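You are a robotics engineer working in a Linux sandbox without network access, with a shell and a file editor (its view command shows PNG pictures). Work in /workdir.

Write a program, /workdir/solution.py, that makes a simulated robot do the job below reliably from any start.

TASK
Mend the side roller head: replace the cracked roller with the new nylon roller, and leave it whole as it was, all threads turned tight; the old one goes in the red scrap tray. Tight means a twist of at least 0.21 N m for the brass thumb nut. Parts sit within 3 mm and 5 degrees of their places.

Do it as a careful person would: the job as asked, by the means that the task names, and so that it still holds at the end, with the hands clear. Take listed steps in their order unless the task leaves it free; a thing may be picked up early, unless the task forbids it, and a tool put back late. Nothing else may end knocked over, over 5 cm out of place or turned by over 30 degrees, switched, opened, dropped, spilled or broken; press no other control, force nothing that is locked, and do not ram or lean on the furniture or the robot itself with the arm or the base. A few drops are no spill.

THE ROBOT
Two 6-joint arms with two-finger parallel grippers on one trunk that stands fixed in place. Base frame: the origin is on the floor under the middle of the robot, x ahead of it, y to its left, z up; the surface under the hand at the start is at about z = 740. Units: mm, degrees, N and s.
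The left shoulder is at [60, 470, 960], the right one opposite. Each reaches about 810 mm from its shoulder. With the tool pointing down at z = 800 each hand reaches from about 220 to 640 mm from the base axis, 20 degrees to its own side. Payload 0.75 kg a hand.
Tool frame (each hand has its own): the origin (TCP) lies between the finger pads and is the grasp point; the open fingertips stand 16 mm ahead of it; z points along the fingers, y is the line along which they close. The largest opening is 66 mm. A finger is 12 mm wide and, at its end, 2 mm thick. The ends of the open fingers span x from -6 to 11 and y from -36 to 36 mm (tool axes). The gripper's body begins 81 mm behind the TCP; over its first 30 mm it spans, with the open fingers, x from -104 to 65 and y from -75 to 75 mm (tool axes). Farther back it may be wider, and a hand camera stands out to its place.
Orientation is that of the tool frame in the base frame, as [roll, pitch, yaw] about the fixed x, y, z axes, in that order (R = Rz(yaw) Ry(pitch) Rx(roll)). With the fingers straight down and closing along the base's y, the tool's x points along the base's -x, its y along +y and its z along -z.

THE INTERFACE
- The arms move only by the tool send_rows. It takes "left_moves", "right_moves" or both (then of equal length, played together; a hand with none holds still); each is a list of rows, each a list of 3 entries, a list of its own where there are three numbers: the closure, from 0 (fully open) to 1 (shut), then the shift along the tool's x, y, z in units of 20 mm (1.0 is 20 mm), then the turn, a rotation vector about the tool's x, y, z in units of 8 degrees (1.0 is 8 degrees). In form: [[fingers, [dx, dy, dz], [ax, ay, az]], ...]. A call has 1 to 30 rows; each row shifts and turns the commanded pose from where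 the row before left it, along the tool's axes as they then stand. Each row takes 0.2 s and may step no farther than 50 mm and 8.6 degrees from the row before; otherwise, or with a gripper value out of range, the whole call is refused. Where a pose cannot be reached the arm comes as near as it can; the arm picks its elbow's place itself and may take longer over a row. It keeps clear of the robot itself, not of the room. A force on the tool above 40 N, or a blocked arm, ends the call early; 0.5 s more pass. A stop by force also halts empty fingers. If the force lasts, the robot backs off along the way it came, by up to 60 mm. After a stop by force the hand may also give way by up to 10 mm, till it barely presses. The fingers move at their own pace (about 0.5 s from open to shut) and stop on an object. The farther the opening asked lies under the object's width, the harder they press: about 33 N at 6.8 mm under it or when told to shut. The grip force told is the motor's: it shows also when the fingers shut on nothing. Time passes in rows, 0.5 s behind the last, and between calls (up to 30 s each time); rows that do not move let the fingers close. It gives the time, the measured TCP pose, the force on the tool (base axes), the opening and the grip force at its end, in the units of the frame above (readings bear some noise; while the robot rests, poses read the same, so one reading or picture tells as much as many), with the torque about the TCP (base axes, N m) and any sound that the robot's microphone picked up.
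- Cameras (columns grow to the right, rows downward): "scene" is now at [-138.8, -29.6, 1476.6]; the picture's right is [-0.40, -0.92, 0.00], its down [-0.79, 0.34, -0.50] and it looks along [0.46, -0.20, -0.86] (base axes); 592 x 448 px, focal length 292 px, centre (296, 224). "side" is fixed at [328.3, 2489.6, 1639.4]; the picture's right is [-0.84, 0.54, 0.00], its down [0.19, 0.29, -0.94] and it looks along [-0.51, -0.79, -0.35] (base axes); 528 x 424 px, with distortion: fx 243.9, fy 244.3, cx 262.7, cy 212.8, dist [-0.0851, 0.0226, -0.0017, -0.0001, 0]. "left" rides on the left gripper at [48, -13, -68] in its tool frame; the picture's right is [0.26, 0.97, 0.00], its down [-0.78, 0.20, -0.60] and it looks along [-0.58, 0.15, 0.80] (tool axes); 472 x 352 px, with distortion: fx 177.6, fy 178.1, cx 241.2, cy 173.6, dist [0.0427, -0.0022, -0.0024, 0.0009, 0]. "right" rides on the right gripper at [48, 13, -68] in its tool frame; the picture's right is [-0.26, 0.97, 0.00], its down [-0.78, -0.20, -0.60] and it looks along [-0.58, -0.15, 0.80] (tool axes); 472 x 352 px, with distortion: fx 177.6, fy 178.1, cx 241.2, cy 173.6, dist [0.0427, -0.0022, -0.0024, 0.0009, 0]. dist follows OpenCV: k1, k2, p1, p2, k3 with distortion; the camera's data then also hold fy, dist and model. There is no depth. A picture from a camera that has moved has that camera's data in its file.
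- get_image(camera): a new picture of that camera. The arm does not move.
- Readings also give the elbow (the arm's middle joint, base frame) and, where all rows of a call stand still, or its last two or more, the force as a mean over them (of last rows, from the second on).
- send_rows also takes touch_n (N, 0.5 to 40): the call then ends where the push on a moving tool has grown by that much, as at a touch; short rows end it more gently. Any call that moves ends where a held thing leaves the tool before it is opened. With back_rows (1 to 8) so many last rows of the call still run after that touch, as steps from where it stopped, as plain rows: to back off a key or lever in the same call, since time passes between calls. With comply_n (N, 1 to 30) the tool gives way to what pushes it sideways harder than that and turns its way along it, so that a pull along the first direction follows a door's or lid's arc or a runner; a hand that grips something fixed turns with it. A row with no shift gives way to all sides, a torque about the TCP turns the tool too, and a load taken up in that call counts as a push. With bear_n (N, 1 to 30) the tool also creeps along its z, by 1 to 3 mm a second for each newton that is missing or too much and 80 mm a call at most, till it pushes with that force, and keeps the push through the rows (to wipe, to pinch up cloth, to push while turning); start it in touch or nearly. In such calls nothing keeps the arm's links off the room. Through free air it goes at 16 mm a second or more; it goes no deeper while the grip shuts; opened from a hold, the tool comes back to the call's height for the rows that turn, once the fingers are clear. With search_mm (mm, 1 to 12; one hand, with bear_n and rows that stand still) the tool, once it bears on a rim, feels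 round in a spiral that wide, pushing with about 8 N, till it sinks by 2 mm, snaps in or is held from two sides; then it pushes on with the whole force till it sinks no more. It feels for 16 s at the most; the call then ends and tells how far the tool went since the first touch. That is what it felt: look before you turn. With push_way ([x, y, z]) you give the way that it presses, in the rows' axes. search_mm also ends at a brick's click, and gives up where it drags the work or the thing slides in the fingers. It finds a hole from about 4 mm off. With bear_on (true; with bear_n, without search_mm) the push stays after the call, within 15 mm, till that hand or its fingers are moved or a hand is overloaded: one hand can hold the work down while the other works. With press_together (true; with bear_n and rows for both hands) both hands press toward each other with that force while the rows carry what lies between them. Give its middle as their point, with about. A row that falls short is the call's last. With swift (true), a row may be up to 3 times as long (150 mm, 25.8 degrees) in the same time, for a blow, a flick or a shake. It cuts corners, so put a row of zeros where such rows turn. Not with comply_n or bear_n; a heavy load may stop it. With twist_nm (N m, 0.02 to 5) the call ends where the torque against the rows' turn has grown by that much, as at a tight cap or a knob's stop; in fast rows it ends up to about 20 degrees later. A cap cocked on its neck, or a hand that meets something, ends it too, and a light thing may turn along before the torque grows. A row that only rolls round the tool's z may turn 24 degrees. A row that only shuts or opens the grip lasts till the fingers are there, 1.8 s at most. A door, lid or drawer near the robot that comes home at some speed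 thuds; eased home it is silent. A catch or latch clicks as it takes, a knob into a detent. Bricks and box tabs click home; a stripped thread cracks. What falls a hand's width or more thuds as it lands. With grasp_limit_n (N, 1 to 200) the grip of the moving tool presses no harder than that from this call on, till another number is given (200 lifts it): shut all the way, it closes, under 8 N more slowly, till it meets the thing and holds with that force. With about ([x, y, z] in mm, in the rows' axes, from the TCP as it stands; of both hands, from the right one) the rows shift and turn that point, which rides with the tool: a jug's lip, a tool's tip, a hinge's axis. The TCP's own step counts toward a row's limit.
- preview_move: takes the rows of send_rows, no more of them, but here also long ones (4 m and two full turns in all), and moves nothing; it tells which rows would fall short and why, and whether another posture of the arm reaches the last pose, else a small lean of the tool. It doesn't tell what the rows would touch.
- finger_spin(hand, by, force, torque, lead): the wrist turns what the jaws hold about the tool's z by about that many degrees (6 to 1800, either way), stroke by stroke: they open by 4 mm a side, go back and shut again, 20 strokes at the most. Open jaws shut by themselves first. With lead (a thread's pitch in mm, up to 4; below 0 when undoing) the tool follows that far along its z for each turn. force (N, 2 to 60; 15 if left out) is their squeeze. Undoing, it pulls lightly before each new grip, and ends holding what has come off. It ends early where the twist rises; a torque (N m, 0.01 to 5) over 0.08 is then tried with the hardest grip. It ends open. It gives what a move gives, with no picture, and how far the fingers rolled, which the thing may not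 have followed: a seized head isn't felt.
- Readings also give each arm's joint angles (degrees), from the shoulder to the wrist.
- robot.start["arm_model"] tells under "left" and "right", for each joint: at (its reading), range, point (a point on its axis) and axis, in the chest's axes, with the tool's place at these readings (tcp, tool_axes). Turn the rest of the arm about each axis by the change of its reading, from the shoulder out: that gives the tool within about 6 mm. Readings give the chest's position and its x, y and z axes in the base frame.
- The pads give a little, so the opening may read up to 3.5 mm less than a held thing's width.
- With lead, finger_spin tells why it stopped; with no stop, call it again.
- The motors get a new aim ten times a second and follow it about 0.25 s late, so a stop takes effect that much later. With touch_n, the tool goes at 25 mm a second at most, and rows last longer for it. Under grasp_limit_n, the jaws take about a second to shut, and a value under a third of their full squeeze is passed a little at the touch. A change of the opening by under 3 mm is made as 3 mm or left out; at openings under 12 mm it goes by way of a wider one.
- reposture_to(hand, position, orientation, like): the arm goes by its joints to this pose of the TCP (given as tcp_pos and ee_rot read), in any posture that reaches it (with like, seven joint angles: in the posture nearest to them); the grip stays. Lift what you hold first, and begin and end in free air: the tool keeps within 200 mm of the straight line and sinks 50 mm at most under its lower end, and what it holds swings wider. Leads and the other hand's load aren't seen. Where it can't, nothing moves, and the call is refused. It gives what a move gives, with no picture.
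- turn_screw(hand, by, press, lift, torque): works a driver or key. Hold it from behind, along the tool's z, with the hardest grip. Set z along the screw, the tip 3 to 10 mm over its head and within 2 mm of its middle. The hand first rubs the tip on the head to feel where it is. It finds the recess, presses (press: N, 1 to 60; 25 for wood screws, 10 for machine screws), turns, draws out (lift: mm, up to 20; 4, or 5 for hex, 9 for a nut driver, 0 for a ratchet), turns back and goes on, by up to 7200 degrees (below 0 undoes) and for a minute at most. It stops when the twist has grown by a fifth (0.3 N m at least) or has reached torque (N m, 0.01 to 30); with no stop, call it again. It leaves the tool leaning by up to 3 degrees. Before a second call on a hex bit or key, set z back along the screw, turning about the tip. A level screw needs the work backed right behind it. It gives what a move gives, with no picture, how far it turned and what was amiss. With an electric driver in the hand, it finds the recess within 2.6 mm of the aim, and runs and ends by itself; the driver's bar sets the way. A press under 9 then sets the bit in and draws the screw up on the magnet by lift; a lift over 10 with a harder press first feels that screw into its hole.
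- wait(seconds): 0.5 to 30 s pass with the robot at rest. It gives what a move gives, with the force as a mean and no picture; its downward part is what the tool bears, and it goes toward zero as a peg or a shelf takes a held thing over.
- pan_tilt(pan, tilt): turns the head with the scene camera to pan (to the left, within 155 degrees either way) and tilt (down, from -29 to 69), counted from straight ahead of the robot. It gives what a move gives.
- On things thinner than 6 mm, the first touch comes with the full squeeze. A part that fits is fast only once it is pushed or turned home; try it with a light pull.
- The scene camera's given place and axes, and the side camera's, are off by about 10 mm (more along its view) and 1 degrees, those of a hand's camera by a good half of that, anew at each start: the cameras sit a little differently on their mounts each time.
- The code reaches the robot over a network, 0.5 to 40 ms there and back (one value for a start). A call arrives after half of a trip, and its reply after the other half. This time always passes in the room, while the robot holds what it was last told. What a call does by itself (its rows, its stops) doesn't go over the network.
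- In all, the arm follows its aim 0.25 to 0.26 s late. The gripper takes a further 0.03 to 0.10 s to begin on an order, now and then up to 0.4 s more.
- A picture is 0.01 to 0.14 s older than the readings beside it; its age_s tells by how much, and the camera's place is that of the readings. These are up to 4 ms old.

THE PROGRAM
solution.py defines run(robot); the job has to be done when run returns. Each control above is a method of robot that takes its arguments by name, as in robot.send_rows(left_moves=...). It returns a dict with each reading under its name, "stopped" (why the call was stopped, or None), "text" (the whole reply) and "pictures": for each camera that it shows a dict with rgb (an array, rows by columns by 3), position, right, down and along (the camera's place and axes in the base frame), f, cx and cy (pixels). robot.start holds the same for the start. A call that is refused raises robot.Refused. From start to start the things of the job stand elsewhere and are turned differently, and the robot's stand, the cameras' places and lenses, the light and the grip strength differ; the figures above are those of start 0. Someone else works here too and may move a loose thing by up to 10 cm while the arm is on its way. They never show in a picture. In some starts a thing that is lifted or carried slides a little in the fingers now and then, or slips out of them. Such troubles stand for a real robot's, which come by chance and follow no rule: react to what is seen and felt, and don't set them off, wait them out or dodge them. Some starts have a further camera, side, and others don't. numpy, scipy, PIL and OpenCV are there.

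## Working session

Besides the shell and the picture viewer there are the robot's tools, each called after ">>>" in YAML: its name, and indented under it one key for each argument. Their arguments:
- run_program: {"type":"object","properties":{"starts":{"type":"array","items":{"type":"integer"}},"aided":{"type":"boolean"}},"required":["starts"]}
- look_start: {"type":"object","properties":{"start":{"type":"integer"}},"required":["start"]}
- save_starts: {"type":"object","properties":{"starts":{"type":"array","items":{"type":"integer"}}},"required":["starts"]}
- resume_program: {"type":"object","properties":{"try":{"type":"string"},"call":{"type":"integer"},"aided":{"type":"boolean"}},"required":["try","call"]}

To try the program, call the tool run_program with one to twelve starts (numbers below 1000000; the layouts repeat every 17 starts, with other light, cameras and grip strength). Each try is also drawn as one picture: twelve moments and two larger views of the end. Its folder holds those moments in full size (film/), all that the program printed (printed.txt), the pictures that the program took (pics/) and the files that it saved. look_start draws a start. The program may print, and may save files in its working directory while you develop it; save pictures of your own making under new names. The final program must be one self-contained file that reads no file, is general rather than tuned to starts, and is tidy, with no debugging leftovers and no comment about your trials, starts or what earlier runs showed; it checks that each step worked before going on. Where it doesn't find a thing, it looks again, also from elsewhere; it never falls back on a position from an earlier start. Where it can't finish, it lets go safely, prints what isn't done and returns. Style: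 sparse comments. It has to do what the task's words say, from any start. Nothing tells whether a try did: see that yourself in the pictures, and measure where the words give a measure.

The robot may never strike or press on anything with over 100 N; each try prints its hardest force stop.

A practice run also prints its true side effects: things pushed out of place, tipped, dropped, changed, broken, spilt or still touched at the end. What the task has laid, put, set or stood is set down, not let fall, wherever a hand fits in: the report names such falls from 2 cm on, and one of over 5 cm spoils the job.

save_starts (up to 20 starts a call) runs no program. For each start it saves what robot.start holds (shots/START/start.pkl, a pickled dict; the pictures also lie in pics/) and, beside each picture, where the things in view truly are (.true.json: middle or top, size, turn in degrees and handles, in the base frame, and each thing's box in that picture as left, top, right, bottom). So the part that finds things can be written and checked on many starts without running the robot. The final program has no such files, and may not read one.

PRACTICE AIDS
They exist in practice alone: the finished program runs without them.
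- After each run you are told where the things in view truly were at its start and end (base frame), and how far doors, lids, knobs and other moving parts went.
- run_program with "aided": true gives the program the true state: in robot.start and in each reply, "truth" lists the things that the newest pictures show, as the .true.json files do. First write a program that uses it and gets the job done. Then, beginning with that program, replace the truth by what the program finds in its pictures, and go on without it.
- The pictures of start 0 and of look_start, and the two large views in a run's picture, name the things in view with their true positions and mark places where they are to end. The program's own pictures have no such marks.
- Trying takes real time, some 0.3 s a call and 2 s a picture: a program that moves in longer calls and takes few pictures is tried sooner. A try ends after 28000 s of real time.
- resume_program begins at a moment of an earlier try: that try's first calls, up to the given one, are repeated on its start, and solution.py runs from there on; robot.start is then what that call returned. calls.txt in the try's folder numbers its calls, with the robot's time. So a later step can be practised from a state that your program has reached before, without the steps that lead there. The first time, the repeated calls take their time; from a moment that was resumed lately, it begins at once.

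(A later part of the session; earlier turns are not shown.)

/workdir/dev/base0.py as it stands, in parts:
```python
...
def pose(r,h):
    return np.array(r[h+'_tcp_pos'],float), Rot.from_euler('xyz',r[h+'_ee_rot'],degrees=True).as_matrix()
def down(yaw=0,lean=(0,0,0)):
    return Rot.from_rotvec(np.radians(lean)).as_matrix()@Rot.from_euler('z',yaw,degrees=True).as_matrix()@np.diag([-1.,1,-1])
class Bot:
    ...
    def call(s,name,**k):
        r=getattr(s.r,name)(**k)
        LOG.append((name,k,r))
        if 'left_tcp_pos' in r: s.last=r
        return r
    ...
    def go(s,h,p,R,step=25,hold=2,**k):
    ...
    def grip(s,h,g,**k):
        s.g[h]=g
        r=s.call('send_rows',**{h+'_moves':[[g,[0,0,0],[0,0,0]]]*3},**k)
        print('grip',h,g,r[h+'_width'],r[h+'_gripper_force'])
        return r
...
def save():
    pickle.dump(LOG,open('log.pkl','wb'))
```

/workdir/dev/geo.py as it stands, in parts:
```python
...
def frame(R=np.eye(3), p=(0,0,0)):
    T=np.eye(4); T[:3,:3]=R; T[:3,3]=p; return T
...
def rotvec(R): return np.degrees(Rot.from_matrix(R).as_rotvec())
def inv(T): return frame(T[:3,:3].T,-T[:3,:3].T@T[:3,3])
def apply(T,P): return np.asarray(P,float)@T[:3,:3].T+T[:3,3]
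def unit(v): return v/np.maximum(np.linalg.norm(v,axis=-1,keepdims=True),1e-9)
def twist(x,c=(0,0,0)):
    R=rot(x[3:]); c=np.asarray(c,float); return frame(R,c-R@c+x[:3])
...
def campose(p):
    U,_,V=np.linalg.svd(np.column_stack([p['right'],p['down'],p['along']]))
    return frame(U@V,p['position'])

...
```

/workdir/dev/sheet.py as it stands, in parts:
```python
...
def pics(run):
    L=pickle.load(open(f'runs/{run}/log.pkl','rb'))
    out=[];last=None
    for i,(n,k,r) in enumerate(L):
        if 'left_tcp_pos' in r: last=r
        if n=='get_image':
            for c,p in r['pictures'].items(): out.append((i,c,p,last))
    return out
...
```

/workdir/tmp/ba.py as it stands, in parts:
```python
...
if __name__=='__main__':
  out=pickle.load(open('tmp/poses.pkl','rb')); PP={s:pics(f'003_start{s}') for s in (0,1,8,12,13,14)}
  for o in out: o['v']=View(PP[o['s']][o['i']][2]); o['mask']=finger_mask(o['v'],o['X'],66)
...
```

View /workdir/tmp/sheet.png

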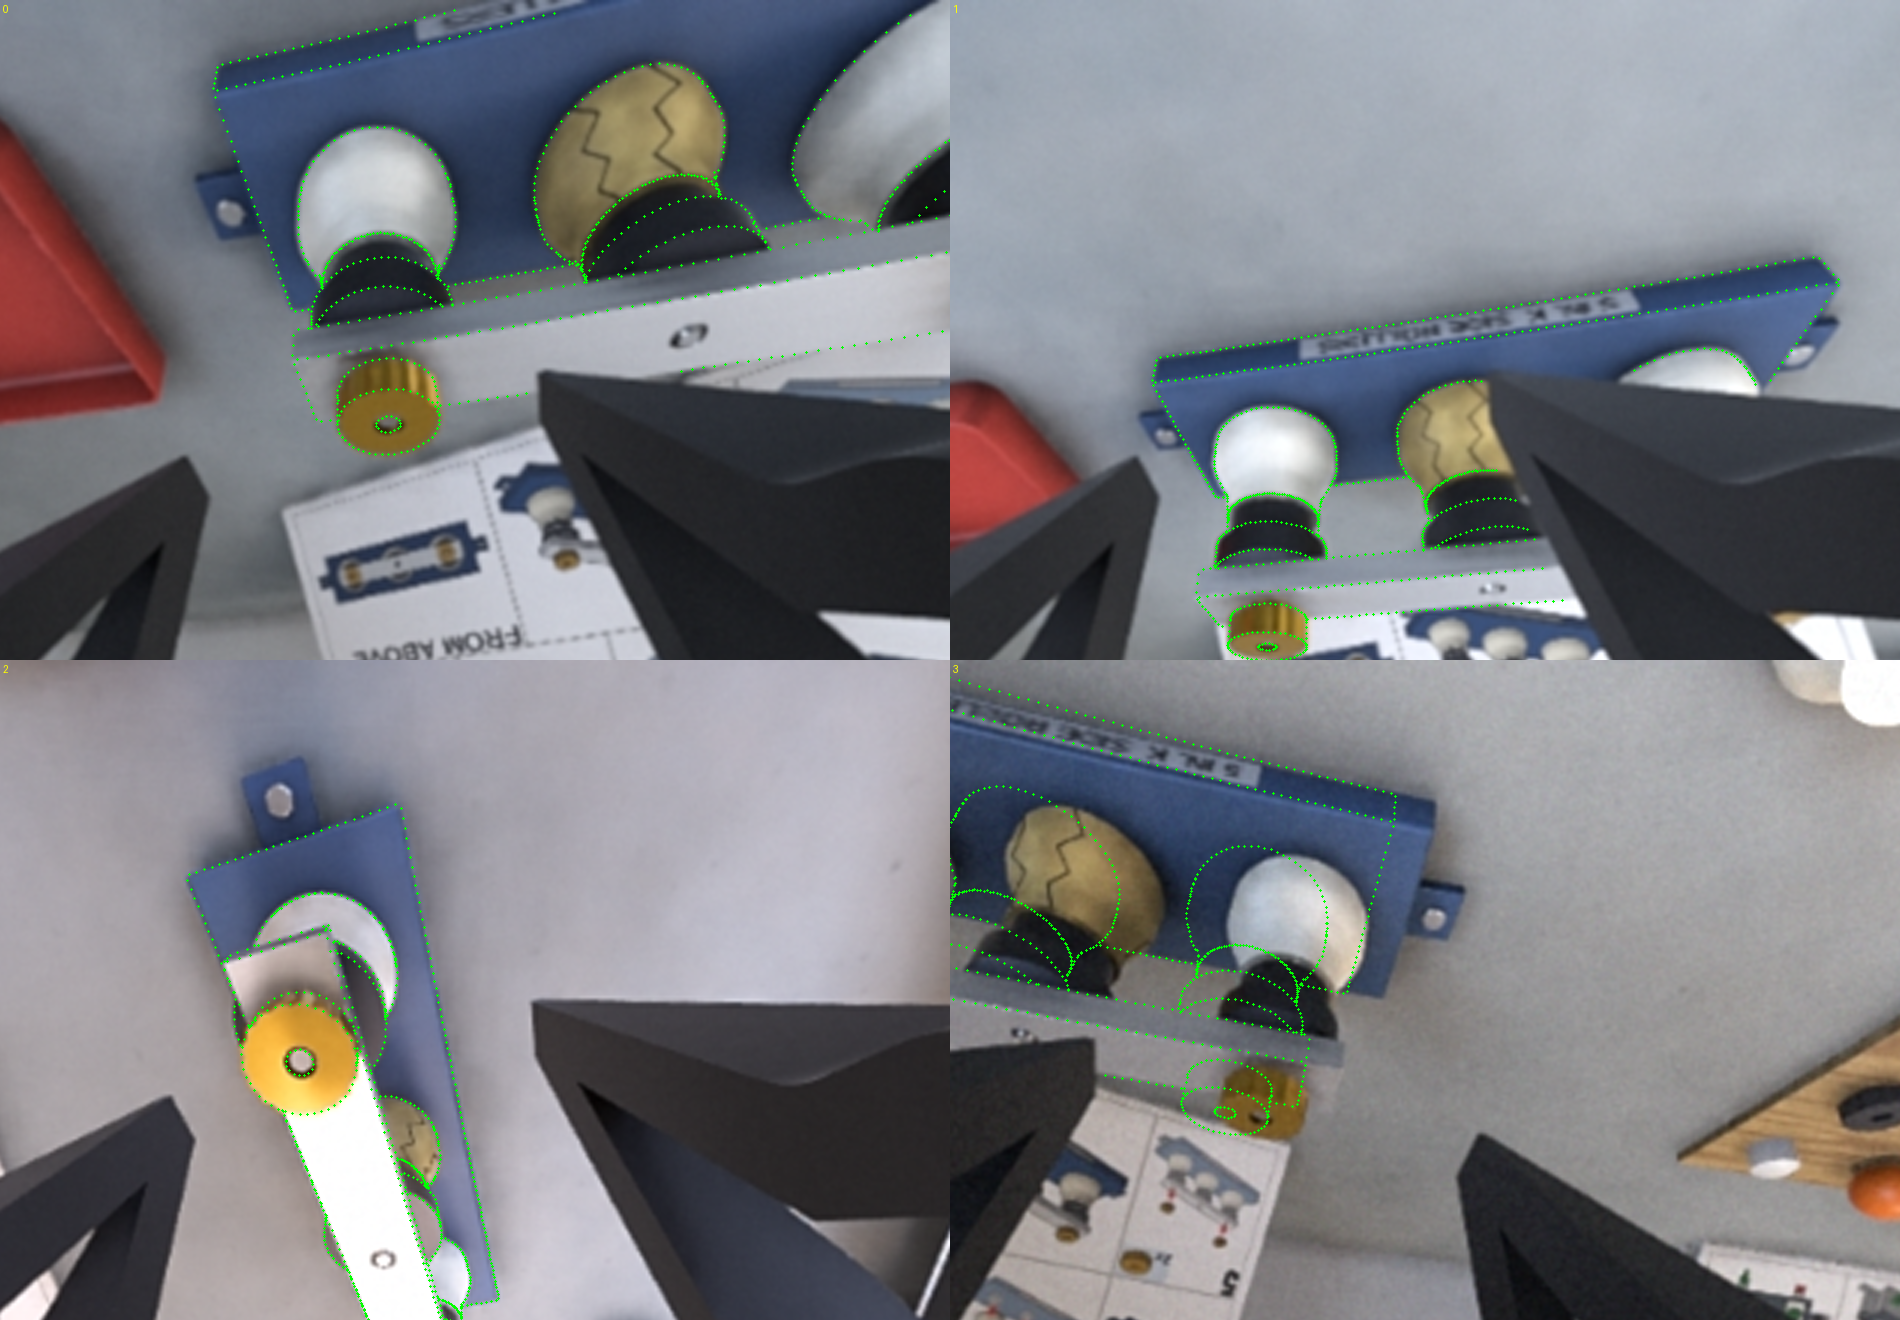

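```bash
cd /workdir; cat > tmp/k.py <<'E'
import sys; sys.path.insert(0,'dev'); sys.path.insert(0,'tmp')
from geo import *; from sheet import *
from scipy.optimize import least_squares
d,out=pickle.load(open('tmp/poses2.pkl','rb'))
JI=[0,1,3,4,5,6]
def fk(am,q,full=False):
    T=frame(p=(0,0,960)); ax=[];pt=[]
    for i in JI:
        a=unit(np.array(am['axis'][i])); p=np.array(am['point'][i])
        ax.append(T[:3,:3]@a); pt.append(apply(T,p))
        T=T@twist(np.r_[0,0,0,a*(q[i]-am['at'][i])],p)
    U,_,V=np.linalg.svd(np.array(am['tool_axes']).T)
    T=T@frame(U@V,am['tcp'])
    return (T,np.array(ax),np.array(pt)) if full else T
AM={s:pickle.load(open(f'shots/{s}/start.pkl','rb'))['arm_model'] for s in (0,1,8,12,13,14)}
if __name__=='__main__':
  E=[]
  for o in out:
    T=fk(AM[o['s']][o['h']],o['q']); E.append(np.r_[T[:3,3]-o['T'][:3,3],rotvec(T[:3,:3]@o['T'][:3,:3].T)])
  print(np.mean(E,0),np.std(E,0),np.abs(E).max(0))
  for s in (0,1,8,12,13,14):
   for h in('right','left'):
    print(s,h)
    for o in out:
        if o['s']==s and o['h']==h and o['good']>.72:
            E=o['Tc']@inv(o['X']); T,ax,pt=fk(AM[s][h],o['q'],True)
            J=np.vstack([np.radians(np.cross(ax,T[:3,3]-pt)).T,ax.T])
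            e=np.r_[E[:3,3]-T[:3,3],rotvec(E[:3,:3]@T[:3,:3].T)]
            if s in(0,12,13): print('  ',o['i']%18,np.round(np.array(o['q'])[JI]),e,np.linalg.solve(J,e),round(o['good'],2))
E
python3 tmp/k.py
```

```text
[ 0.01 -0.05  0.03 -0.    0.01 -0.01] [0.28 0.25 0.32 0.05 0.05 0.05] [0.66 0.65 0.79 0.14 0.13 0.12]
0 right
   4 [45. 35. 56. -0. 89. 45.] [ 1.55 -1.08  1.77  1.48  1.47 -0.74] [-1.    0.08 -0.48  2.08  0.41 -0.31] 0.82
   5 [45. 36. 63. -0. 80. 45.] [ 1.33 -0.99  1.    1.59  1.48 -0.96] [-1.01 -0.03 -0.15  2.2   0.11 -0.4 ] 0.82
   6 [45. 36. 64. -0. 80. 90.] [ 0.32 -2.45  1.4   1.27  1.28 -1.01] [-0.91 -0.38  0.39  1.83  0.01 -0.21] 0.86
   7 [ 45.  36.  64.  -0.  80. 134.] [-1.27 -3.7   0.74  1.07  1.61 -1.06] [-0.92 -0.53  0.78  1.92  0.14 -0.2 ] 0.87
   8 [45. 36. 64. -0. 80. 85.] [ 0.19 -2.51  1.45  1.19  1.18 -0.97] [-0.86 -0.43  0.47  1.71 -0.04 -0.19] 0.89
   9 [45. 36. 64. -0. 80. 45.] [ 1.5  -1.07  1.24  1.52  1.45 -1.02] [-1.01 -0.01 -0.23  2.14  0.2  -0.36] 0.82
   10 [45. 36. 64. -0. 80.  0.] [ 0.96  0.57  1.37  1.7   1.61 -1.05] [-0.93  0.16 -0.55  2.38  0.35 -0.3 ] 0.83
   11 [ 45.  36.  64.  -0.  80. -45.] [-0.79  1.62  1.48  1.91  1.69 -0.97] [-0.79 -0.04 -0.23  2.58  0.12 -0.28] 0.83
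   12 [45. 36. 64. -0. 80.  4.] [ 0.62  0.21  1.26  1.79  1.71 -1.04] [-0.98  0.06 -0.36  2.51  0.26 -0.38] 0.83
   13 [41. 24. 88. 18. 57. 33.] [ 3.25 -0.16  3.02  1.56  1.57 -1.43] [-1.07  0.2  -0.57  2.39  0.65 -0.37] 0.78
   14 [ 55.  23.  90. -26.  55.  68.] [ 2.02 -3.55  0.34  1.11  1.63 -1.75] [-1.08 -0.12 -0.38  2.34  0.42 -0.45] 0.85
   15 [47. 31. 73. -1. 76. 47.] [ 1.65 -0.84  1.53  1.56  1.77 -1.14] [-1.15  0.08 -0.45  2.43  0.43 -0.59] 0.79
   16 [ 64.  27.  90. -22.  57.  74.] [ 1.96 -2.75  1.19  0.69  2.29 -1.65] [-1.25 -0.08 -0.71  3.01  0.84 -1.31] 0.79
   17 [56. 27. 73. -1. 80. 57.] [ 1.63 -0.86  2.66  1.19  1.93 -1.04] [-1.15 -0.   -0.54  2.31  0.61 -0.53] 0.81
0 left
   4 [48. 42. 43.  0. 95. 48.] [ 3.98  0.53 -0.19  2.59 -1.95 -2.85] [ 0.83  1.57 -2.84 -3.2   1.89 -2.26] 0.77
   5 [48. 42. 52.  0. 86. 48.] [ 3.9   1.38 -1.18  2.5  -1.89 -3.36] [ 0.72  1.09 -1.78 -3.09  1.28 -2.41] 0.81
   6 [48. 42. 52.  0. 85.  3.] [ 3.85 -0.37 -1.11  2.4  -1.64 -3.26] [ 0.76  1.51 -2.56 -2.84  1.72 -2.25] 0.81
   7 [ 48.  42.  52.   0.  85. -42.] [ 1.88 -1.04 -1.46  2.32 -1.55 -3.33] [ 0.92  1.29 -2.08 -2.72  1.47 -2.17] 0.8
   8 [48. 42. 52.  0. 85.  7.] [ 3.8  -0.18 -1.49  2.37 -1.64 -3.21] [ 0.75  1.45 -2.36 -2.82  1.56 -2.22] 0.79
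   9 [48. 42. 52.  0. 85. 47.] [ 3.91  1.29 -1.04  2.58 -1.94 -3.31] [ 0.76  1.11 -1.83 -3.18  1.33 -2.28] 0.8
   10 [48. 42. 52.  0. 85. 92.] [ 3.44  2.84 -1.54  2.81 -1.93 -3.48] [ 0.75  0.88 -1.32 -3.33  1.22 -2.45] 0.86
   11 [ 48.  43.  52.   0.  85. 138.] [ 2.06  3.32 -1.6   3.17 -1.53 -3.15] [ 0.8   1.04 -1.6  -3.27  1.88 -2.08] 0.82
   12 [48. 43. 52.  0. 85. 88.] [ 3.53  2.22 -1.05  2.87 -2.03 -3.33] [ 0.83  1.   -1.65 -3.45  1.41 -2.2 ] 0.86
   13 [45. 28. 81. 17. 58. 38.] [ 1.53  0.6  -4.01  2.51 -2.14 -4.05] [ 0.74  1.   -1.49 -3.15  1.29 -2.01] 0.81
   14 [ 58.  28.  82. -24.  59.  68.] [ 4.21 -1.57  2.55  3.07 -2.1  -3.63] [ 0.63  0.74 -1.14 -2.83  1.02 -2.7 ] 0.78
   15 [50. 37. 62.  0. 81. 50.] [ 4.44  1.3  -0.98  2.4  -1.8  -3.63] [ 0.65  1.06 -1.69 -2.95  1.32 -2.51] 0.81
   16 [ 66.  33.  80. -20.  61.  75.] [ 4.47 -0.44  2.57  2.67 -2.15 -3.99] [ 0.52  0.57 -1.   -2.75  1.16 -2.94] 0.76
   17 [59. 34. 62. -0. 85. 59.] [ 5.69  1.63  0.01  2.1  -1.96 -3.38] [ 0.43  1.03 -1.77 -2.77  1.53 -2.69] 0.8
1 right
1 left
8 right
8 left
12 right
   4 [40. 27. 70.  0. 83. 40.] [ 4.05 -1.27 -0.38 -2.06 -0.57  4.37] [ 0.38  1.19 -1.88 -1.96  1.59 -3.76] 0.78
   5 [40. 29. 76.  0. 75. 40.] [ 4.22 -1.44 -0.02 -1.84 -0.6   4.61] [ 0.28  0.98 -1.63 -1.84  1.39 -3.87] 0.76
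   6 [40. 29. 76.  0. 75. 85.] [ 2.87 -2.95 -0.1  -2.09 -0.78  4.68] [ 0.38  0.59 -0.97 -2.16  1.14 -3.75] 0.87
   7 [ 40.  29.  76.   0.  75. 130.] [ 1.96 -4.48 -0.91 -2.33 -0.46  4.47] [ 0.3   0.58 -0.79 -2.14  1.37 -3.63] 0.9
   8 [40. 29. 76. -0. 75. 80.] [ 3.36 -3.08  0.44 -2.17 -0.84  4.66] [ 0.37  0.62 -1.13 -2.27  1.27 -3.71] 0.89
   9 [40. 29. 76.  0. 75. 41.] [ 4.48 -1.95  0.09 -1.82 -0.59  4.54] [ 0.22  0.93 -1.58 -1.85  1.38 -3.84] 0.79
   10 [40. 29. 76. -0. 75. -4.] [ 3.63 -0.53  0.22 -1.6  -0.46  4.6 ] [ 0.3   0.94 -1.62 -1.58  1.35 -3.89] 0.82
   11 [ 40.  29.  76.   0.  75. -50.] [ 0.57  0.28  0.3  -1.58 -0.67  4.63] [ 0.65  0.46 -0.84 -1.7   0.89 -3.54] 0.83
   12 [40. 29. 76.  0. 75. -0.] [ 3.17  0.15 -0.3  -1.64 -0.56  4.54] [ 0.43  0.96 -1.56 -1.67  1.24 -3.66] 0.8
   13 [36. 19. 97. 20. 55. 26.] [ 1.72 -1.   -1.23 -1.77 -1.49  4.71] [ 0.37  0.74 -1.34 -2.12  1.39 -3.19] 0.77
   14 [ 51.  16. 101. -25.  50.  65.] [ 4.12 -0.21  1.84 -3.55 -0.74  4.23] [ 0.25  0.75 -1.3  -1.57  1.59 -4.26] 0.84
   15 [43. 24. 84. -0. 72. 43.] [ 4.3  -1.45 -0.3  -1.96 -0.49  4.66] [ 0.27  1.04 -1.62 -1.86  1.53 -3.83] 0.77
   16 [ 60.  19. 102. -22.  52.  73.] [ 5.84 -1.48  3.01 -2.85 -0.56  4.58] [-0.28  0.44 -1.2  -0.94  1.54 -5.16] 0.78
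   17 [53. 19. 86. -0. 75. 53.] [ 5.09 -2.04  1.21 -1.77 -0.79  4.7 ] [ 0.09  0.8  -1.47 -1.77  1.57 -4.15] 0.78
12 left
   4 [51. 42. 44.  0. 94. 50.] [7.18 8.49 0.51 2.41 1.77 2.  ] [-1.09  2.86 -5.29 -0.17  5.41  0.94] 0.78
   5 [51. 42. 53.  0. 85. 50.] [6.66 8.19 0.3  2.56 1.72 2.1 ] [-0.98  2.38 -4.39 -0.3   5.08  1.18] 0.83
   6 [51. 42. 53.  0. 85.  6.] [ 6.96  6.31 -0.51  2.38  2.1   2.25] [-1.03  2.98 -5.34  0.1   5.53  1.25] 0.8
   8 [51. 42. 53.  0. 85. 11.] [ 7.9   7.17 -0.67  2.3   2.02  2.29] [-1.16  2.86 -5.09  0.1   5.29  1.15] 0.82
   9 [51. 42. 53.  0. 85. 50.] [7.36 8.61 0.45 2.52 1.67 2.22] [-1.06  2.37 -4.4  -0.3   5.04  1.21] 0.83
   10 [51. 42. 53.  0. 85. 96.] [ 6.61 10.24  0.32  2.7   1.63  2.11] [-1.06  2.   -3.7  -0.45  4.83  1.12] 0.8
   11 [ 51.  42.  53.   0.  85. 141.] [ 5.17 10.31  0.55  3.1   1.83  2.1 ] [-0.91  2.14 -4.03 -0.54  5.44  1.26] 0.79
   12 [51. 42. 53.  0. 85. 91.] [ 6.89 10.32 -0.39  2.59  1.71  2.16] [-1.13  2.01 -3.6  -0.32  4.68  1.08] 0.78
   13 [49. 28. 82. 16. 57. 42.] [ 6.71  7.61 -1.2   2.02  2.58  1.45] [-1.31  1.46 -2.67 -0.12  4.28  1.36] 0.76
   14 [ 61.  28.  80. -25.  61.  72.] [ 9.98 10.27 -0.15  2.01  1.09  3.06] [-1.37  1.22 -2.35  0.52  3.78  0.04] 0.82
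   15 [53. 37. 62.  0. 81. 53.] [8.43 8.88 0.07 2.5  1.88 2.05] [-1.32  2.11 -3.76  0.02  4.77  0.74] 0.73
   16 [ 69.  34.  77. -21.  64.  77.] [11.01 10.48  0.55  2.36  0.54  3.06] [-1.36  0.95 -1.91  0.11  3.75  0.45] 0.73
   17 [62. 35. 59. -0. 85. 62.] [9.1  9.75 0.66 2.72 1.32 2.08] [-1.34  1.55 -2.84 -0.09  4.32  0.72] 0.74
13 right
   4 [40. 27. 70.  0. 83. 40.] [ 3.19 -3.8  -0.01  0.02  1.77 -1.6 ] [-1.06  1.   -1.63  1.17  1.96  0.41] 0.86
   5 [40. 28. 76.  0. 75. 40.] [ 3.19 -3.73  0.27  0.02  1.73 -1.73] [-1.04  0.89 -1.54  1.17  1.95  0.41] 0.87
   6 [40. 29. 76.  0. 75. 85.] [ 2.06 -5.83  0.24 -0.12  1.65 -1.63] [-1.08  0.47 -0.84  1.    1.7   0.31] 0.85
   7 [ 40.  29.  76.   0.  75. 130.] [ 0.48 -6.65 -0.72 -0.27  1.9  -1.76] [-1.05  0.37 -0.48  1.06  1.73  0.45] 0.89
   8 [40. 29. 76.  0. 75. 81.] [ 2.2  -5.03  0.17 -0.14  1.65 -1.62] [-1.01  0.61 -1.06  0.99  1.8   0.35] 0.87
   9 [40. 29. 76.  0. 75. 40.] [ 2.62 -3.61 -0.16 -0.06  1.83 -1.71] [-0.99  0.94 -1.54  1.17  2.03  0.42] 0.88
   10 [40. 29. 76.  0. 75. -5.] [ 2.09 -2.22  0.34  0.28  1.93 -1.74] [-0.96  0.91 -1.59  1.51  1.97  0.39] 0.89
   11 [ 40.  29.  76.   0.  75. -50.] [ 0.53 -1.6   0.16  0.31  2.23 -1.65] [-0.87  0.91 -1.56  1.74  2.15  0.33] 0.81
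   12 [40. 29. 76.  0. 75. -0.] [ 2.55 -2.04  0.31  0.32  1.91 -1.74] [-0.99  0.98 -1.7   1.54  1.97  0.36] 0.87
   13 [36. 19. 96. 20. 56. 26.] [ 3.72 -2.49  0.82  0.34  2.17 -1.6 ] [-1.12  0.84 -1.38  1.26  2.04  0.61] 0.81
   14 [ 51.  16. 101. -25.  49.  65.] [ 5.44 -6.95 -1.28 -0.14  1.68 -2.56] [-1.42  0.67 -1.28  1.88  1.8  -0.43] 0.82
   15 [43. 24. 84.  0. 72. 43.] [ 3.77 -4.51 -0.35 -0.    1.95 -1.86] [-1.3   0.89 -1.38  1.39  1.92  0.13] 0.82
   16 [ 60.  20. 102. -22.  52.  73.] [ 5.65 -7.32  0.65 -0.46  1.66 -2.59] [-1.55  0.25 -0.98  1.98  1.89 -0.66] 0.82
   17 [53. 19. 86. -0. 75. 53.] [ 4.31 -4.64  0.92 -0.33  2.14 -1.72] [-1.48  0.77 -1.37  1.56  2.16 -0.18] 0.82
13 left
   4 [51. 42. 43.  1. 95. 51.] [ 3.05  2.54 -1.06  0.94  0.18  1.09] [-0.25  0.99 -1.61 -0.46  1.45  0.82] 0.79
   5 [51. 43. 52.  1. 86. 51.] [ 3.39  2.88 -1.26  1.05  0.19  1.31] [-0.28  0.92 -1.45 -0.52  1.45  1.09] 0.81
   6 [51. 43. 53.  0. 85.  6.] [ 3.28  0.19 -1.96  1.    0.45  1.58] [-0.18  1.63 -2.6  -0.29  2.02  1.44] 0.83
   8 [51. 43. 52.  0. 85. 11.] [ 3.04  0.43 -1.79  0.91  0.48  1.46] [-0.2   1.49 -2.38 -0.2   1.9   1.28] 0.79
   9 [51. 43. 53.  0. 85. 50.] [ 2.86  1.97 -0.34  0.89  0.12  1.18] [-0.19  0.83 -1.46 -0.47  1.38  1.04] 0.82
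   10 [51. 43. 53.  0. 85. 95.] [ 1.84  3.73 -1.59  1.22  0.09  1.19] [-0.14  0.53 -0.67 -0.7   1.14  1.12] 0.82
   11 [ 51.  43.  53.   0.  85. 141.] [ 0.52  4.18 -0.52  1.73  0.12  1.33] [ 0.04  0.58 -0.96 -1.    1.79  1.48] 0.77
   12 [51. 43. 52.  0. 85. 91.] [ 2.76  4.29 -1.54  1.23  0.09  1.27] [-0.25  0.58 -0.76 -0.71  1.19  1.09] 0.8
   13 [49. 28. 82. 16. 57. 42.] [ 2.1   2.05 -1.72  0.98  0.82  1.02] [-0.24  0.65 -0.97 -0.51  1.34  1.38] 0.79
   14 [ 62.  28.  80. -25.  61.  72.] [ 4.44  2.52  1.17  0.53 -0.05  1.52] [-0.37  0.54 -1.14 -0.27  1.43  0.74] 0.83
   15 [53. 37. 61.  0. 81. 53.] [ 3.01  2.49 -0.74  1.15  0.21  1.16] [-0.23  0.86 -1.38 -0.52  1.56  1.02] 0.84
   16 [ 69.  34.  77. -21.  64.  78.] [3.29 3.2  0.27 0.75 0.05 1.43] [-0.34  0.38 -0.75 -0.12  1.4   0.71] 0.76
   17 [62. 36. 59.  0. 85. 62.] [ 3.31  2.55 -0.65  1.11  0.05  1.24] [-0.27  0.72 -1.13 -0.47  1.42  1.  ] 0.77
14 right
14 left
```

```bash
cd /workdir; cat > tmp/k2.py <<'E'
import sys; sys.path.insert(0,'dev'); sys.path.insert(0,'tmp')
from k import *
good=[o for o in out if o['good']>.74]
PP={s:pics(f'003_start{s}') for s in (0,1,8,12,13,14)}
arms=sorted({(o['s'],o['h']) for o in good})
# nominal camera in tool
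NOM={h:np.mean([inv(o['T'])@campose(PP[o['s']][o['i']][2]) for o in out if o['h']==h],0) for h in('left','right')}
for h in NOM: print(h,np.round(NOM[h],4).tolist())
for o in good:
    o['Tr']=campose(PP[o['s']][o['i']][2])@np.linalg.inv(NOM[o['h']])
    T,ax,pt=fk(AM[o['s']][o['h']],o['q'],True); T=o['Tr']
    o['J']=np.vstack([np.radians(np.cross(ax,T[:3,3]-pt)).T,ax.T])
    E=o['Tc']@inv(o['X']); o['e']=np.r_[E[:3,3]-T[:3,3],rotvec(E[:3,:3]@T[:3,:3].T)]
    R=T[:3,:3]; o['G']=np.block([[R,np.zeros((3,3))],[np.zeros((3,3)),R]])
    # gravity torques: masses at the elbow, forearm, wrist, hand
    ms=[(1,(pt[1]+pt[2])/2,.8),(2,(pt[2]+pt[4])/2,.75),(4,pt[5],.8)]
    o['tau']=np.array([sum(ax[j]@np.cross(c-pt[j],[0,0,-9.8e-3*m]) for k,c,m in ms if k>=j) for j in range(6)])
W=np.array([1,1,1,3,3,3.])
def run(name,gauge=True,grav=False,base=False,own=False):
    na=6+6*base+6*own; ng=6+4*grav; A=[];b=[]
    for o in good:
        a=np.zeros((6,ng+na*len(arms))); i=ng+na*arms.index((o['s'],o['h']))
        if gauge: a[:,:6]=o['G']
        if grav: a[:,6:10]=(o['J']*o['tau'])[:,1:5]
        a[:,i:i+6]=o['J']
        if base:
            r=o['Tr'][:3,3]-[60,470 if o['h']=='left' else -470,900]
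            a[:3,i+6:i+9]=np.eye(3); a[3:,i+9:i+12]=np.eye(3); a[:3,i+9:i+12]=np.radians(np.cross(np.eye(3),r)).T
        if own: a[:,i+na-6:i+na]=o['G']
        A.append(a*W[:,None]); b.append(o['e']*W)
    A=np.vstack(A); b=np.concatenate(b); w=np.ones(len(b))
    pr=np.r_[np.full(ng,.01),np.tile(np.r_[[.05]*6,[.02]*3*base,[.3]*3*base,[.3]*3*own,[3]*3*own],len(arms))]
    for _ in range(6):
        x=np.linalg.solve(A.T@(A*w[:,None])+np.diag(pr),A.T@(w*b)); r=b-A@x; w=1/(1+(r/1)**2)
    r=r.reshape(-1,6)/W
    print(name,'global',x[:ng],'res',1.48*np.median(abs(r),0)); return x[ng:].reshape(len(arms),-1),r
run('off',False); x,r=run('off+gauge'); x,r=run('+grav',grav=True); print(x)
x,r=run('+base',grav=True,base=True); 
x,r=run('+own',grav=True,own=True); print(x); print(arms)
for o,a in zip(good,r):
    if o['s']==12: print(o['h'],o['i']%18,a)
E
python3 tmp/k2.py
```

```text
left [[0.2556, -0.7758, -0.5768, 47.5629], [0.9668, 0.2049, 0.1528, -12.6512], [-0.0003, -0.5967, 0.8024, -68.1402], [0.0, 0.0, 0.0, 1.0]]
right [[-0.2564, -0.7756, -0.5768, 47.5196], [0.9666, -0.2059, -0.1527, 12.5956], [-0.0004, -0.5967, 0.8024, -67.8911], [0.0, 0.0, 0.0, 1.0]]
off global [0. 0. 0. 0. 0. 0.] res [0.79 1.66 0.38 0.21 0.19 0.07]
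off+gauge global [-2.39  0.11 -1.73 -0.01 -0.24  0.1 ] res [0.31 0.59 0.4  0.12 0.19 0.07]
+grav global [-2.39  0.13 -1.42 -0.02 -0.24  0.1   0.02 -0.15  0.03  1.02] res [0.3  0.53 0.38 0.11 0.2  0.07]
[[ 0.85  0.79 -0.69 -2.83  1.05 -2.11]
 [-0.91 -0.2   0.6   2.32  0.22 -0.45]
 [-1.4  -0.67  1.22  3.7   0.31 -0.61]
 [-0.13  0.86 -0.91 -0.54  2.04  1.12]
 [ 0.31  1.89 -2.75 -2.66  4.01  0.15]
 [ 0.77  1.03 -0.94 -2.95  1.63  1.48]
 [-0.95  1.99 -3.09 -0.03  4.59  1.3 ]
 [ 0.39  0.6  -0.39 -1.68  1.12 -3.85]
 [-0.1   0.49 -0.21 -0.3   1.13  1.28]
 [-1.    0.55 -0.39  1.43  1.75  0.29]
 [ 2.83 -1.58  3.41 -4.26 -4.83 -1.04]
 [ 0.12  1.32 -1.69 -1.75  3.05  0.88]]
+base global [-2.29  0.16  0.15  0.03 -0.31  0.14  0.03 -0.11  0.09  0.61] res [0.33 0.24 0.28 0.08 0.15 0.06]
+own global [-2.37  0.17 -1.66  0.02 -0.25  0.14  0.02 -0.22  0.1   1.07] res [0.29 0.51 0.38 0.09 0.13 0.07]
[[ 0.85  0.93 -0.55 -2.86  1.11 -2.04  0.06 -0.16 -0.33  0.05 -0.04  0.03]
 [-0.86 -0.13  0.59  2.21  0.51 -0.41  0.02 -0.15  1.07 -0.23 -0.01 -0.  ]
 [-1.34 -0.31  0.88  3.59  0.8  -0.5   0.06  0.52  0.13  0.29 -0.04  0.01]
 [-0.1   0.92 -0.78 -0.61  2.15  1.11  0.06 -0.11  0.42 -0.15  0.02  0.02]
 [ 0.3   2.03 -2.42 -2.66  3.87  0.18 -0.13 -0.16 -1.37  0.02 -0.02 -0.  ]
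 [ 0.76  1.08 -0.76 -2.91  1.69  1.39  0.01 -0.04  0.28 -0.03 -0.07  0.02]
 [-0.93  2.24 -2.84 -0.1   4.45  1.35 -0.03  0.2  -1.92  0.1   0.07 -0.02]
 [ 0.39  0.64 -0.13 -1.71  1.12 -3.82 -0.13  0.17  0.01 -0.09  0.01 -0.06]
 [-0.04  0.71 -0.22 -0.43  1.3   1.38 -0.12  0.29 -0.31  0.15  0.06 -0.03]
 [-0.95  0.58 -0.3   1.33  1.91  0.33 -0.05 -0.32  0.85 -0.17  0.05  0.01]
 [ 2.82 -1.28  3.05 -4.3  -4.26 -0.98  0.37  0.04  0.8   0.25 -0.11  0.02]
 [ 0.19  1.36 -1.51 -1.87  3.1   0.93 -0.2  -0.28  0.31 -0.18  0.09  0.01]]
[(0, 'left'), (0, 'right'), (1, 'left'), (1, 'right'), (8, 'left'), (8, 'right'), (12, 'left'), (12, 'right'), (13, 'left'), (13, 'right'), (14, 'left'), (14, 'right')]
right 4 [ 0.15  0.77 -0.38 -0.08  0.01  0.01]
right 5 [ 0.11 -0.09 -0.14  0.03  0.07  0.02]
right 6 [-0.19  0.23  0.27 -0.06 -0.25  0.06]
right 7 [-0.04  0.41 -0.25 -0.15 -0.1  -0.06]
right 8 [-0.37  0.33  0.29 -0.15 -0.23  0.04]
right 9 [ 0.25  0.02 -0.19  0.05  0.07 -0.  ]
right 10 [ 0.07 -0.17  0.11  0.09  0.06  0.02]
right 11 [-0.58 -0.25  0.31  0.12 -0.31 -0.01]
right 12 [ 0.07 -0.03 -0.29  0.06 -0.02 -0.09]
right 13 [-0.08  0.2   0.22 -0.13  0.02 -0.29]
right 14 [ 0.07 -0.07 -0.32 -0.03  0.19  0.03]
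right 15 [ 0.18  0.24 -0.15 -0.11  0.12 -0.03]
right 16 [ 1.3  -1.36  0.83  0.08  0.58  0.17]
right 17 [ 0.25 -0.85  0.27 -0.01  0.22  0.07]
left 4 [ 1.04 -0.78  0.25 -0.01 -0.03 -0.17]
left 5 [-0.09 -0.22  0.74  0.14 -0.05  0.02]
left 6 [ 0.53 -0.46 -0.44  0.05  0.16  0.2 ]
left 8 [ 0.6  -0.06 -0.3  -0.01  0.15  0.13]
left 9 [-0.31 -0.22  0.55  0.11 -0.09 -0.  ]
left 10 [-0.01 -0.23  0.54  0.12 -0.08 -0.06]
left 11 [ 0.5  -0.6   1.12  0.34  0.02 -0.05]
left 12 [-0.05  0.29  0.1   0.04 -0.   -0.03]
left 13 [-1.72  2.93 -1.02  0.02  0.13  0.51]
left 14 [-0.03  3.54 -1.45 -0.17  0.47 -0.69]
left 17 [ 0.06  3.5  -0.13 -0.01  0.07 -0.14]
```

```bash
cd /workdir; cat dev/base0.py > solution.py; cat >> solution.py <<'E'
import sys
def run(robot):
    sys.stdout=open('out.txt','w')
    b=Bot(robot); h='right'
    def show(tag,r):
        q,Q=pose(r,h); p,R=b.cmd[h]
        print(tag,'err',q-p,np.degrees(Rot.from_matrix(Q@R.T).as_rotvec()),'F',r[h+'_ft_force'],r.get(h+'_mean force'),r['stopped'],r['time_s'],r[h+'_joint angles'])
    try:
        b.go('left',[260,330,1000],down())
        p=np.array([340,-50,950.])
        b.call('reposture_to',hand=h,position=list(p),orientation=[180,0,180],like=b.last['right_joint angles']); b.cmd[h]=(p,down()); show('rep',b.last)
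        p=p-[0,0,60]; b.go(h,p,down(),hold=0)
        for t in(.5,1,2,4): show('wait',b.call('wait',seconds=t))
        for i in range(3): show('still',b.call('send_rows',right_moves=[[0,[0,0,0],[0,0,0]]]*5))
        for d in ([0,0,1],[0,0,-1],[1,0,0],[-1,0,0]):
            for i in range(5):
                p=p+np.array(d)*2; b.go(h,p,down(),hold=0)
        # dither
        p=p-[0,0,30]; b.go(h,p,down(),hold=0)
        show('roll',b.call('send_rows',right_moves=[[0,[0,0,0],[0,0,s]] for s in(.5,-1,1,-.5)]))
        p=p+[0,0,30]; b.go(h,p,down(),hold=0)
        show('dith',b.call('send_rows',right_moves=[[0,[0,0,s],[0,0,0]] for s in(.2,-.35,.25,-.15,.05)]))
        p=p-[0,0,30]; b.go(h,p,down(),step=2,hold=0)
        b.grip(h,1)
        p=np.array([340,-150,790.]); b.go(h,p,down())
        r=b.call('send_rows',right_moves=[[1,[0,0,.15],[0,0,0]]]*20,touch_n=3); show('touch',r); print(r['text'][:200]); print({k:v for k,v in r.items() if k not in robot.start})
        show('still',b.call('send_rows',right_moves=[[1,[0,0,0],[0,0,0]]]*5))
        show('up30',b.call('send_rows',right_moves=[[1,[0,0,-.5],[0,0,0]]]*3))
        show('still',b.call('send_rows',right_moves=[[1,[0,0,0],[0,0,0]]]*5))
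        r=b.call('send_rows',right_moves=[[1,[0,0,0],[0,0,0]]]*20,bear_n=5); show('bear',r); print({k:v for k,v in r.items() if k not in robot.start})
        show('still',b.call('send_rows',right_moves=[[1,[0,0,0],[0,0,0]]]*5))
        show('up30',b.call('send_rows',right_moves=[[1,[0,0,-.5],[0,0,0]]]*3))
    finally:
        save(); sys.stdout.flush()
E
```

```text
(no output)
```

>>> run_program:
  starts: [0]

```text
start 0: the program ran to its end; ended at 60 s after 44 calls; force stops 0; side effects: none; picture: runs/004_start0/film.png
truly, at the start (base frame, mm): nylon roller middle [450.0, 65.0, 784.0], turned -90.0 degrees; steel roller middle [450.0, 65.0, 818.0], turned -90.0 degrees; nylon roller middle [344.0, 52.0, 760.0], turned 110.0 degrees; steel roller middle [450.0, -20.0, 818.0], turned -90.0 degrees; nylon roller middle [450.0, -105.0, 784.0], turned -90.0 degrees; steel roller middle [450.0, -105.0, 818.0], turned -90.0 degrees; tie bar middle [450.0, -20.0, 839.0], turned -90.0 degrees; brass thumb nut middle [450.0, 65.0, 853.0], turned -90.0 degrees; brass thumb nut middle [450.0, -105.0, 853.0], turned -90.0 degrees; cracked roller middle [450.0, -20.0, 784.0], turned -90.0 degrees; former scrap top [465.0, -295.0, 744.0], turned -90.0 degrees; red scrap tray middle [465.0, -295.0, 755.0], turned -90.0 degrees; roller leaflet middle [774.0, -105.0, 873.0], turned -80.0 degrees
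truly, at the end (base frame, mm): nylon roller middle [450.0, 65.0, 784.0], turned -90.0 degrees; steel roller middle [450.0, 65.0, 818.0], turned -90.0 degrees; nylon roller middle [344.0, 52.0, 760.0], turned 110.0 degrees; steel roller middle [450.0, -20.0, 818.0], turned -90.0 degrees; nylon roller middle [450.0, -105.0, 784.0], turned -90.0 degrees; steel roller middle [450.0, -105.0, 818.0], turned -90.0 degrees; tie bar middle [450.0, -20.0, 839.0], turned -90.0 degrees; brass thumb nut middle [450.0, 65.0, 853.0], turned -90.0 degrees; brass thumb nut middle [450.0, -105.0, 853.0], turned -90.0 degrees; cracked roller middle [450.0, -20.0, 784.0], turned -90.0 degrees; former scrap top [465.0, -295.0, 744.0], turned -90.0 degrees; red scrap tray middle [465.0, -295.0, 755.0], turned -90.0 degrees; hose spigot middle [433.0, 386.0, 765.0], turned -90.0 degrees; drain plug middle [443.0, 458.0, 765.0], turned -90.0 degrees; black thumb nut middle [510.0, 386.0, 756.0], turned 90.0 degrees; black thumb nut middle [510.0, 458.0, 756.0], turned 90.0 degrees
```

```bash
cd /workdir; cat runs/004_start0/out.txt | cut -c1-230
```

```text
go left [ 260.  330. 1000.] err [-0.6 -1.  -1.6] [-0.3  0.4  0. ] F [1.6, -1.7, 0.4] [0.08, 0.12, -0.01] None 3.2
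rep err [-5.3 -2.5 -7.9] [-1.3   0.79  0.61] F [-2.6, -3.4, 0.0] None None 4.3 [56.7, 31.6, 0.0, 66.4, 0.0, 83.4, 56.0]
go right [340. -50. 890.] err [-1.6 -1.2 -2. ] [-0.5  0.3  0.3] F [0.7, 0.7, 0.8] [-0.06, 0.02, 0.04] None 5.4
wait err [-1.6 -1.3 -2.5] [-0.5  0.3  0.3] F [0.7, 0.8, 1.3] [0.62, 0.7, 1.33] None 6.4 [56.4, 34.1, 0.0, 72.9, 0.0, 73.6, 56.0]
wait err [-1.8 -1.5 -2.9] [-0.5  0.3  0.3] F [-0.6, 0.8, 0.2] [0.11, 0.83, 1.4] None 7.9 [56.4, 34.2, 0.0, 72.9, 0.0, 73.6, 56.1]
wait err [-2.  -2.  -3.6] [-0.6  0.3  0.3] F [0.8, 0.7, 0.5] [0.12, 0.45, 1.07] None 10.4 [56.4, 34.2, 0.0, 73.0, 0.0, 73.5, 56.1]
wait err [-2.1 -2.5 -4.6] [-0.7  0.4  0.3] F [0.1, -0.1, 0.5] [0.03, 0.12, 0.92] None 14.9 [56.4, 34.3, 0.0, 73.1, 0.0, 73.5, 56.1]
still err [-2.1 -2.6 -4.9] [-0.7  0.4  0.3] F [-0.6, -0.2, 0.5] [-0.03, -0.38, 0.96] None 16.4 [56.4, 34.3, 0.0, 73.1, 0.0, 73.5, 56.1]
still err [-2.  -2.6 -5.2] [-0.7  0.4  0.3] F [0.0, -0.2, 1.2] [-0.27, -0.13, 0.92] None 18.0 [56.3, 34.3, 0.0, 73.1, 0.0, 73.5, 56.1]
still err [-2.  -2.7 -5.4] [-0.8  0.4  0.3] F [-1.2, 0.5, -0.1] [-0.3, 0.07, 0.5] None 19.5 [56.3, 34.3, 0.0, 73.1, 0.0, 73.5, 56.1]
go right [340. -50. 892.] err [-2.  -2.7 -7.5] [-0.8  0.5  0.2] F [-0.4, -1.4, 0.2] [0.06, 0.02, 0.02] None 20.2
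go right [340. -50. 894.] err [-2.6 -3.4 -9.3] [-1.    0.6   0.21] F [-1.5, -2.4, -0.2] [0.07, -0.03, -0.01] None 20.9
go right [340. -50. 896.] err [ -3.1  -4.3 -11.3] [-1.3   0.8   0.21] F [-2.0, -3.2, -0.3] [0.11, -0.04, -0.01] None 21.6
go right [340. -50. 898.] err [ -3.4  -4.8 -12.8] [-1.4   0.9   0.21] F [-1.2, -3.6, -0.1] [0.09, -0.06, -0.01] None 22.4
go right [340. -50. 900.] err [ -2.7  -3.9 -12. ] [-1.4   0.9   0.21] F [-2.2, -3.2, -1.8] [0.08, -0.04, 0.0] None 23.1
go right [340. -50. 898.] err [-2.6 -3.7 -9.9] [-1.3   0.8   0.21] F [0.1, -1.5, 0.6] [-0.07, 0.04, 0.03] None 23.8
go right [340. -50. 896.] err [-2.2 -3.  -7.9] [-1.1   0.7   0.21] F [-1.1, -1.6, -0.2] [-0.05, 0.02, -0.03] None 24.5
go right [340. -50. 894.] err [-1.6 -2.1 -6.1] [-0.9  0.5  0.2] F [-0.5, 0.5, 0.9] [-0.09, 0.05, -0.04] None 25.2
go right [340. -50. 892.] err [-1.  -1.2 -4.1] [-0.6  0.3  0.2] F [-0.4, -0.8, 1.7] [-0.09, 0.04, 0.03] None 25.9
go right [340. -50. 890.] err [-0.5 -0.4 -3.3] [-0.4  0.2  0.2] F [0.4, 1.1, 0.7] [-0.04, 0.05, 0.03] None 26.6
go right [342. -50. 890.] err [-2.5 -0.8 -5.1] [-0.6  0.3  0.2] F [-1.4, -2.7, 1.2] [0.05, -0.04, -0.01] None 27.4
go right [344. -50. 890.] err [-2.6 -2.6 -7. ] [-0.8  0.5  0.1] F [-1.3, -2.8, 0.1] [0.03, -0.02, -0.03] None 28.1
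go right [346. -50. 890.] err [-3.8 -2.4 -7.7] [-0.9  0.6  0.1] F [-3.3, -3.1, -0.1] [0.09, -0.05, 0.04] None 28.8
go right [348. -50. 890.] err [-3.9 -2.9 -7.3] [-0.9  0.6  0.1] F [-2.1, -4.5, -0.5] [0.12, -0.02, 0.01] None 29.5
go right [350. -50. 890.] err [-3.9 -3.  -7.1] [-1.    0.6   0.11] F [-2.2, -4.3, -0.1] [0.05, -0.03, 0.0] None 30.2
go right [348. -50. 890.] err [-1.7 -2.9 -7.8] [-1.    0.6   0.11] F [-0.2, -0.8, -0.5] [0.0, 0.0, -0.02] None 30.9
go right [346. -50. 890.] err [-0.4 -2.3 -7.6] [-1.    0.6   0.11] F [1.1, 1.2, 0.7] [-0.07, 0.07, -0.02] None 31.6
go right [344. -50. 890.] err [ 0.3 -2.  -8.7] [-1.    0.6   0.21] F [1.2, 2.9, -0.1] [-0.05, 0.04, 0.0] None 32.4
go right [342. -50. 890.] err [  0.2  -2.  -10.7] [-1.2   0.7   0.11] F [1.8, 3.3, 1.1] [-0.1, 0.02, 0.01] None 33.1
go right [340. -50. 890.] err [  0.9  -2.3 -12.3] [-1.2   0.8   0.11] F [3.3, 3.0, -0.3] [-0.08, 0.04, 0.02] None 33.8
go right [340. -50. 860.] err [ 0.9 -2.5 -2. ] [-0.5  0.2  0.1] F [-0.1, 0.9, 1.2] [-0.08, 0.01, 0.03] None 34.7
roll err [-0.1 -2.7 -5.8] [-0.6  0.4 -0.4] F [1.3, 1.9, 1.1] None None 36.0 [56.1, 36.6, 0.0, 75.3, 0.0, 68.9, 56.5]
go right [340. -50. 890.] err [ -3.   -6.6 -21.6] [-2.1   1.41 -0.27] F [0.7, -0.6, -1.3] [0.06, -0.08, -0.03] None 37.0
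dith err [ -2.8  -5.6 -19.3] [-2.    1.3  -0.18] F [0.1, -1.0, -1.3] None None 38.5 [56.2, 35.7, 0.0, 73.5, 0.1, 73.2, 56.3]
go right [340. -50. 860.] err [ 0.2 -1.5 -3. ] [-0.3  0.2 -0.2] F [0.6, 0.1, 1.1] [-0.09, 0.03, -0.04] None 42.0
grip right 1 0.0 23.8
go right [ 340. -150.  790.] err [ -4.4  -4.9 -13.4] [-1.4   1.2  -0.19] F [4.1, 3.2, -2.8] [-0.09, 0.09, 0.0] None 45.4
touch err [ -0.9  -1.6 -35. ] [-0.5  0.3 -0.2] F [0.5, 2.0, 3.8] None stopped in row 13 (right hand): the force on the tool changed by as much as was asked; the commanded pose now lies on the row's line, as far along as the tool g
time_s: 48.6
left_tcp_pos: [258.6, 329.9, 998.7]
left_ee_rot: [-179.5, -0.2, -179.9]
left_ft_force: [0.4, -0.4, -0.6]
left_moment: [0.0, 0.01, 0.0]
left_width: 66.0
left_gripper_force: 0.0
left_joint 
{"right joints allow a turn about the tool's z of": [120.0, -220.0], 'stopped in row 13 (right hand)': "the force on the tool changed by as much as was asked; the commanded pose now lies on the row's line, as far along as the tool
still err [ -1.9  -2.3 -35.1] [-0.7  0.6 -0.2] F [0.3, 0.6, -0.3] [0.99, 1.09, 0.68] None 50.1 [48.8, 34.6, 0.0, 102.0, 0.0, 44.3, 48.9]
up30 err [ -4.4  -5.3 -11.9] [-1.4   1.2  -0.19] F [1.6, 2.3, -2.5] None None 51.2 [48.8, 31.5, 0.0, 102.0, 0.1, 48.4, 48.9]
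still err [ -4.5  -5.5 -11.6] [-1.5   1.3  -0.18] F [0.8, 0.7, -2.0] [1.15, 1.4, -2.05] None 52.7 [48.8, 31.5, 0.0, 102.0, 0.1, 48.5, 48.9]
bear err [ -1.2  -1.9 -35. ] [-0.4  0.4 -0.2] F [-1.2, -0.1, 6.8] [-0.27, -0.41, 3.64] None 57.2 [48.7, 34.6, 0.0, 102.1, 0.1, 43.9, 48.9]
{'left_mean force': [0.36, -0.3, -0.04], 'right_mean force': [-0.27, -0.41, 3.64], "right joints allow a turn about the tool's z of": [120.0, -220.0]}
still err [ -1.2  -1.9 -35. ] [-0.4  0.4 -0.2] F [0.3, 0.3, 3.4] [-0.09, 0.18, 4.28] None 58.8 [48.7, 34.6, 0.0, 102.1, 0.1, 43.9, 48.9]
up30 err [ -4.2  -4.8 -14.9] [-1.3   1.2  -0.19] F [1.3, 1.6, -2.0] None None 59.9 [48.8, 31.9, 0.0, 102.1, 0.1, 47.8, 48.9]
```

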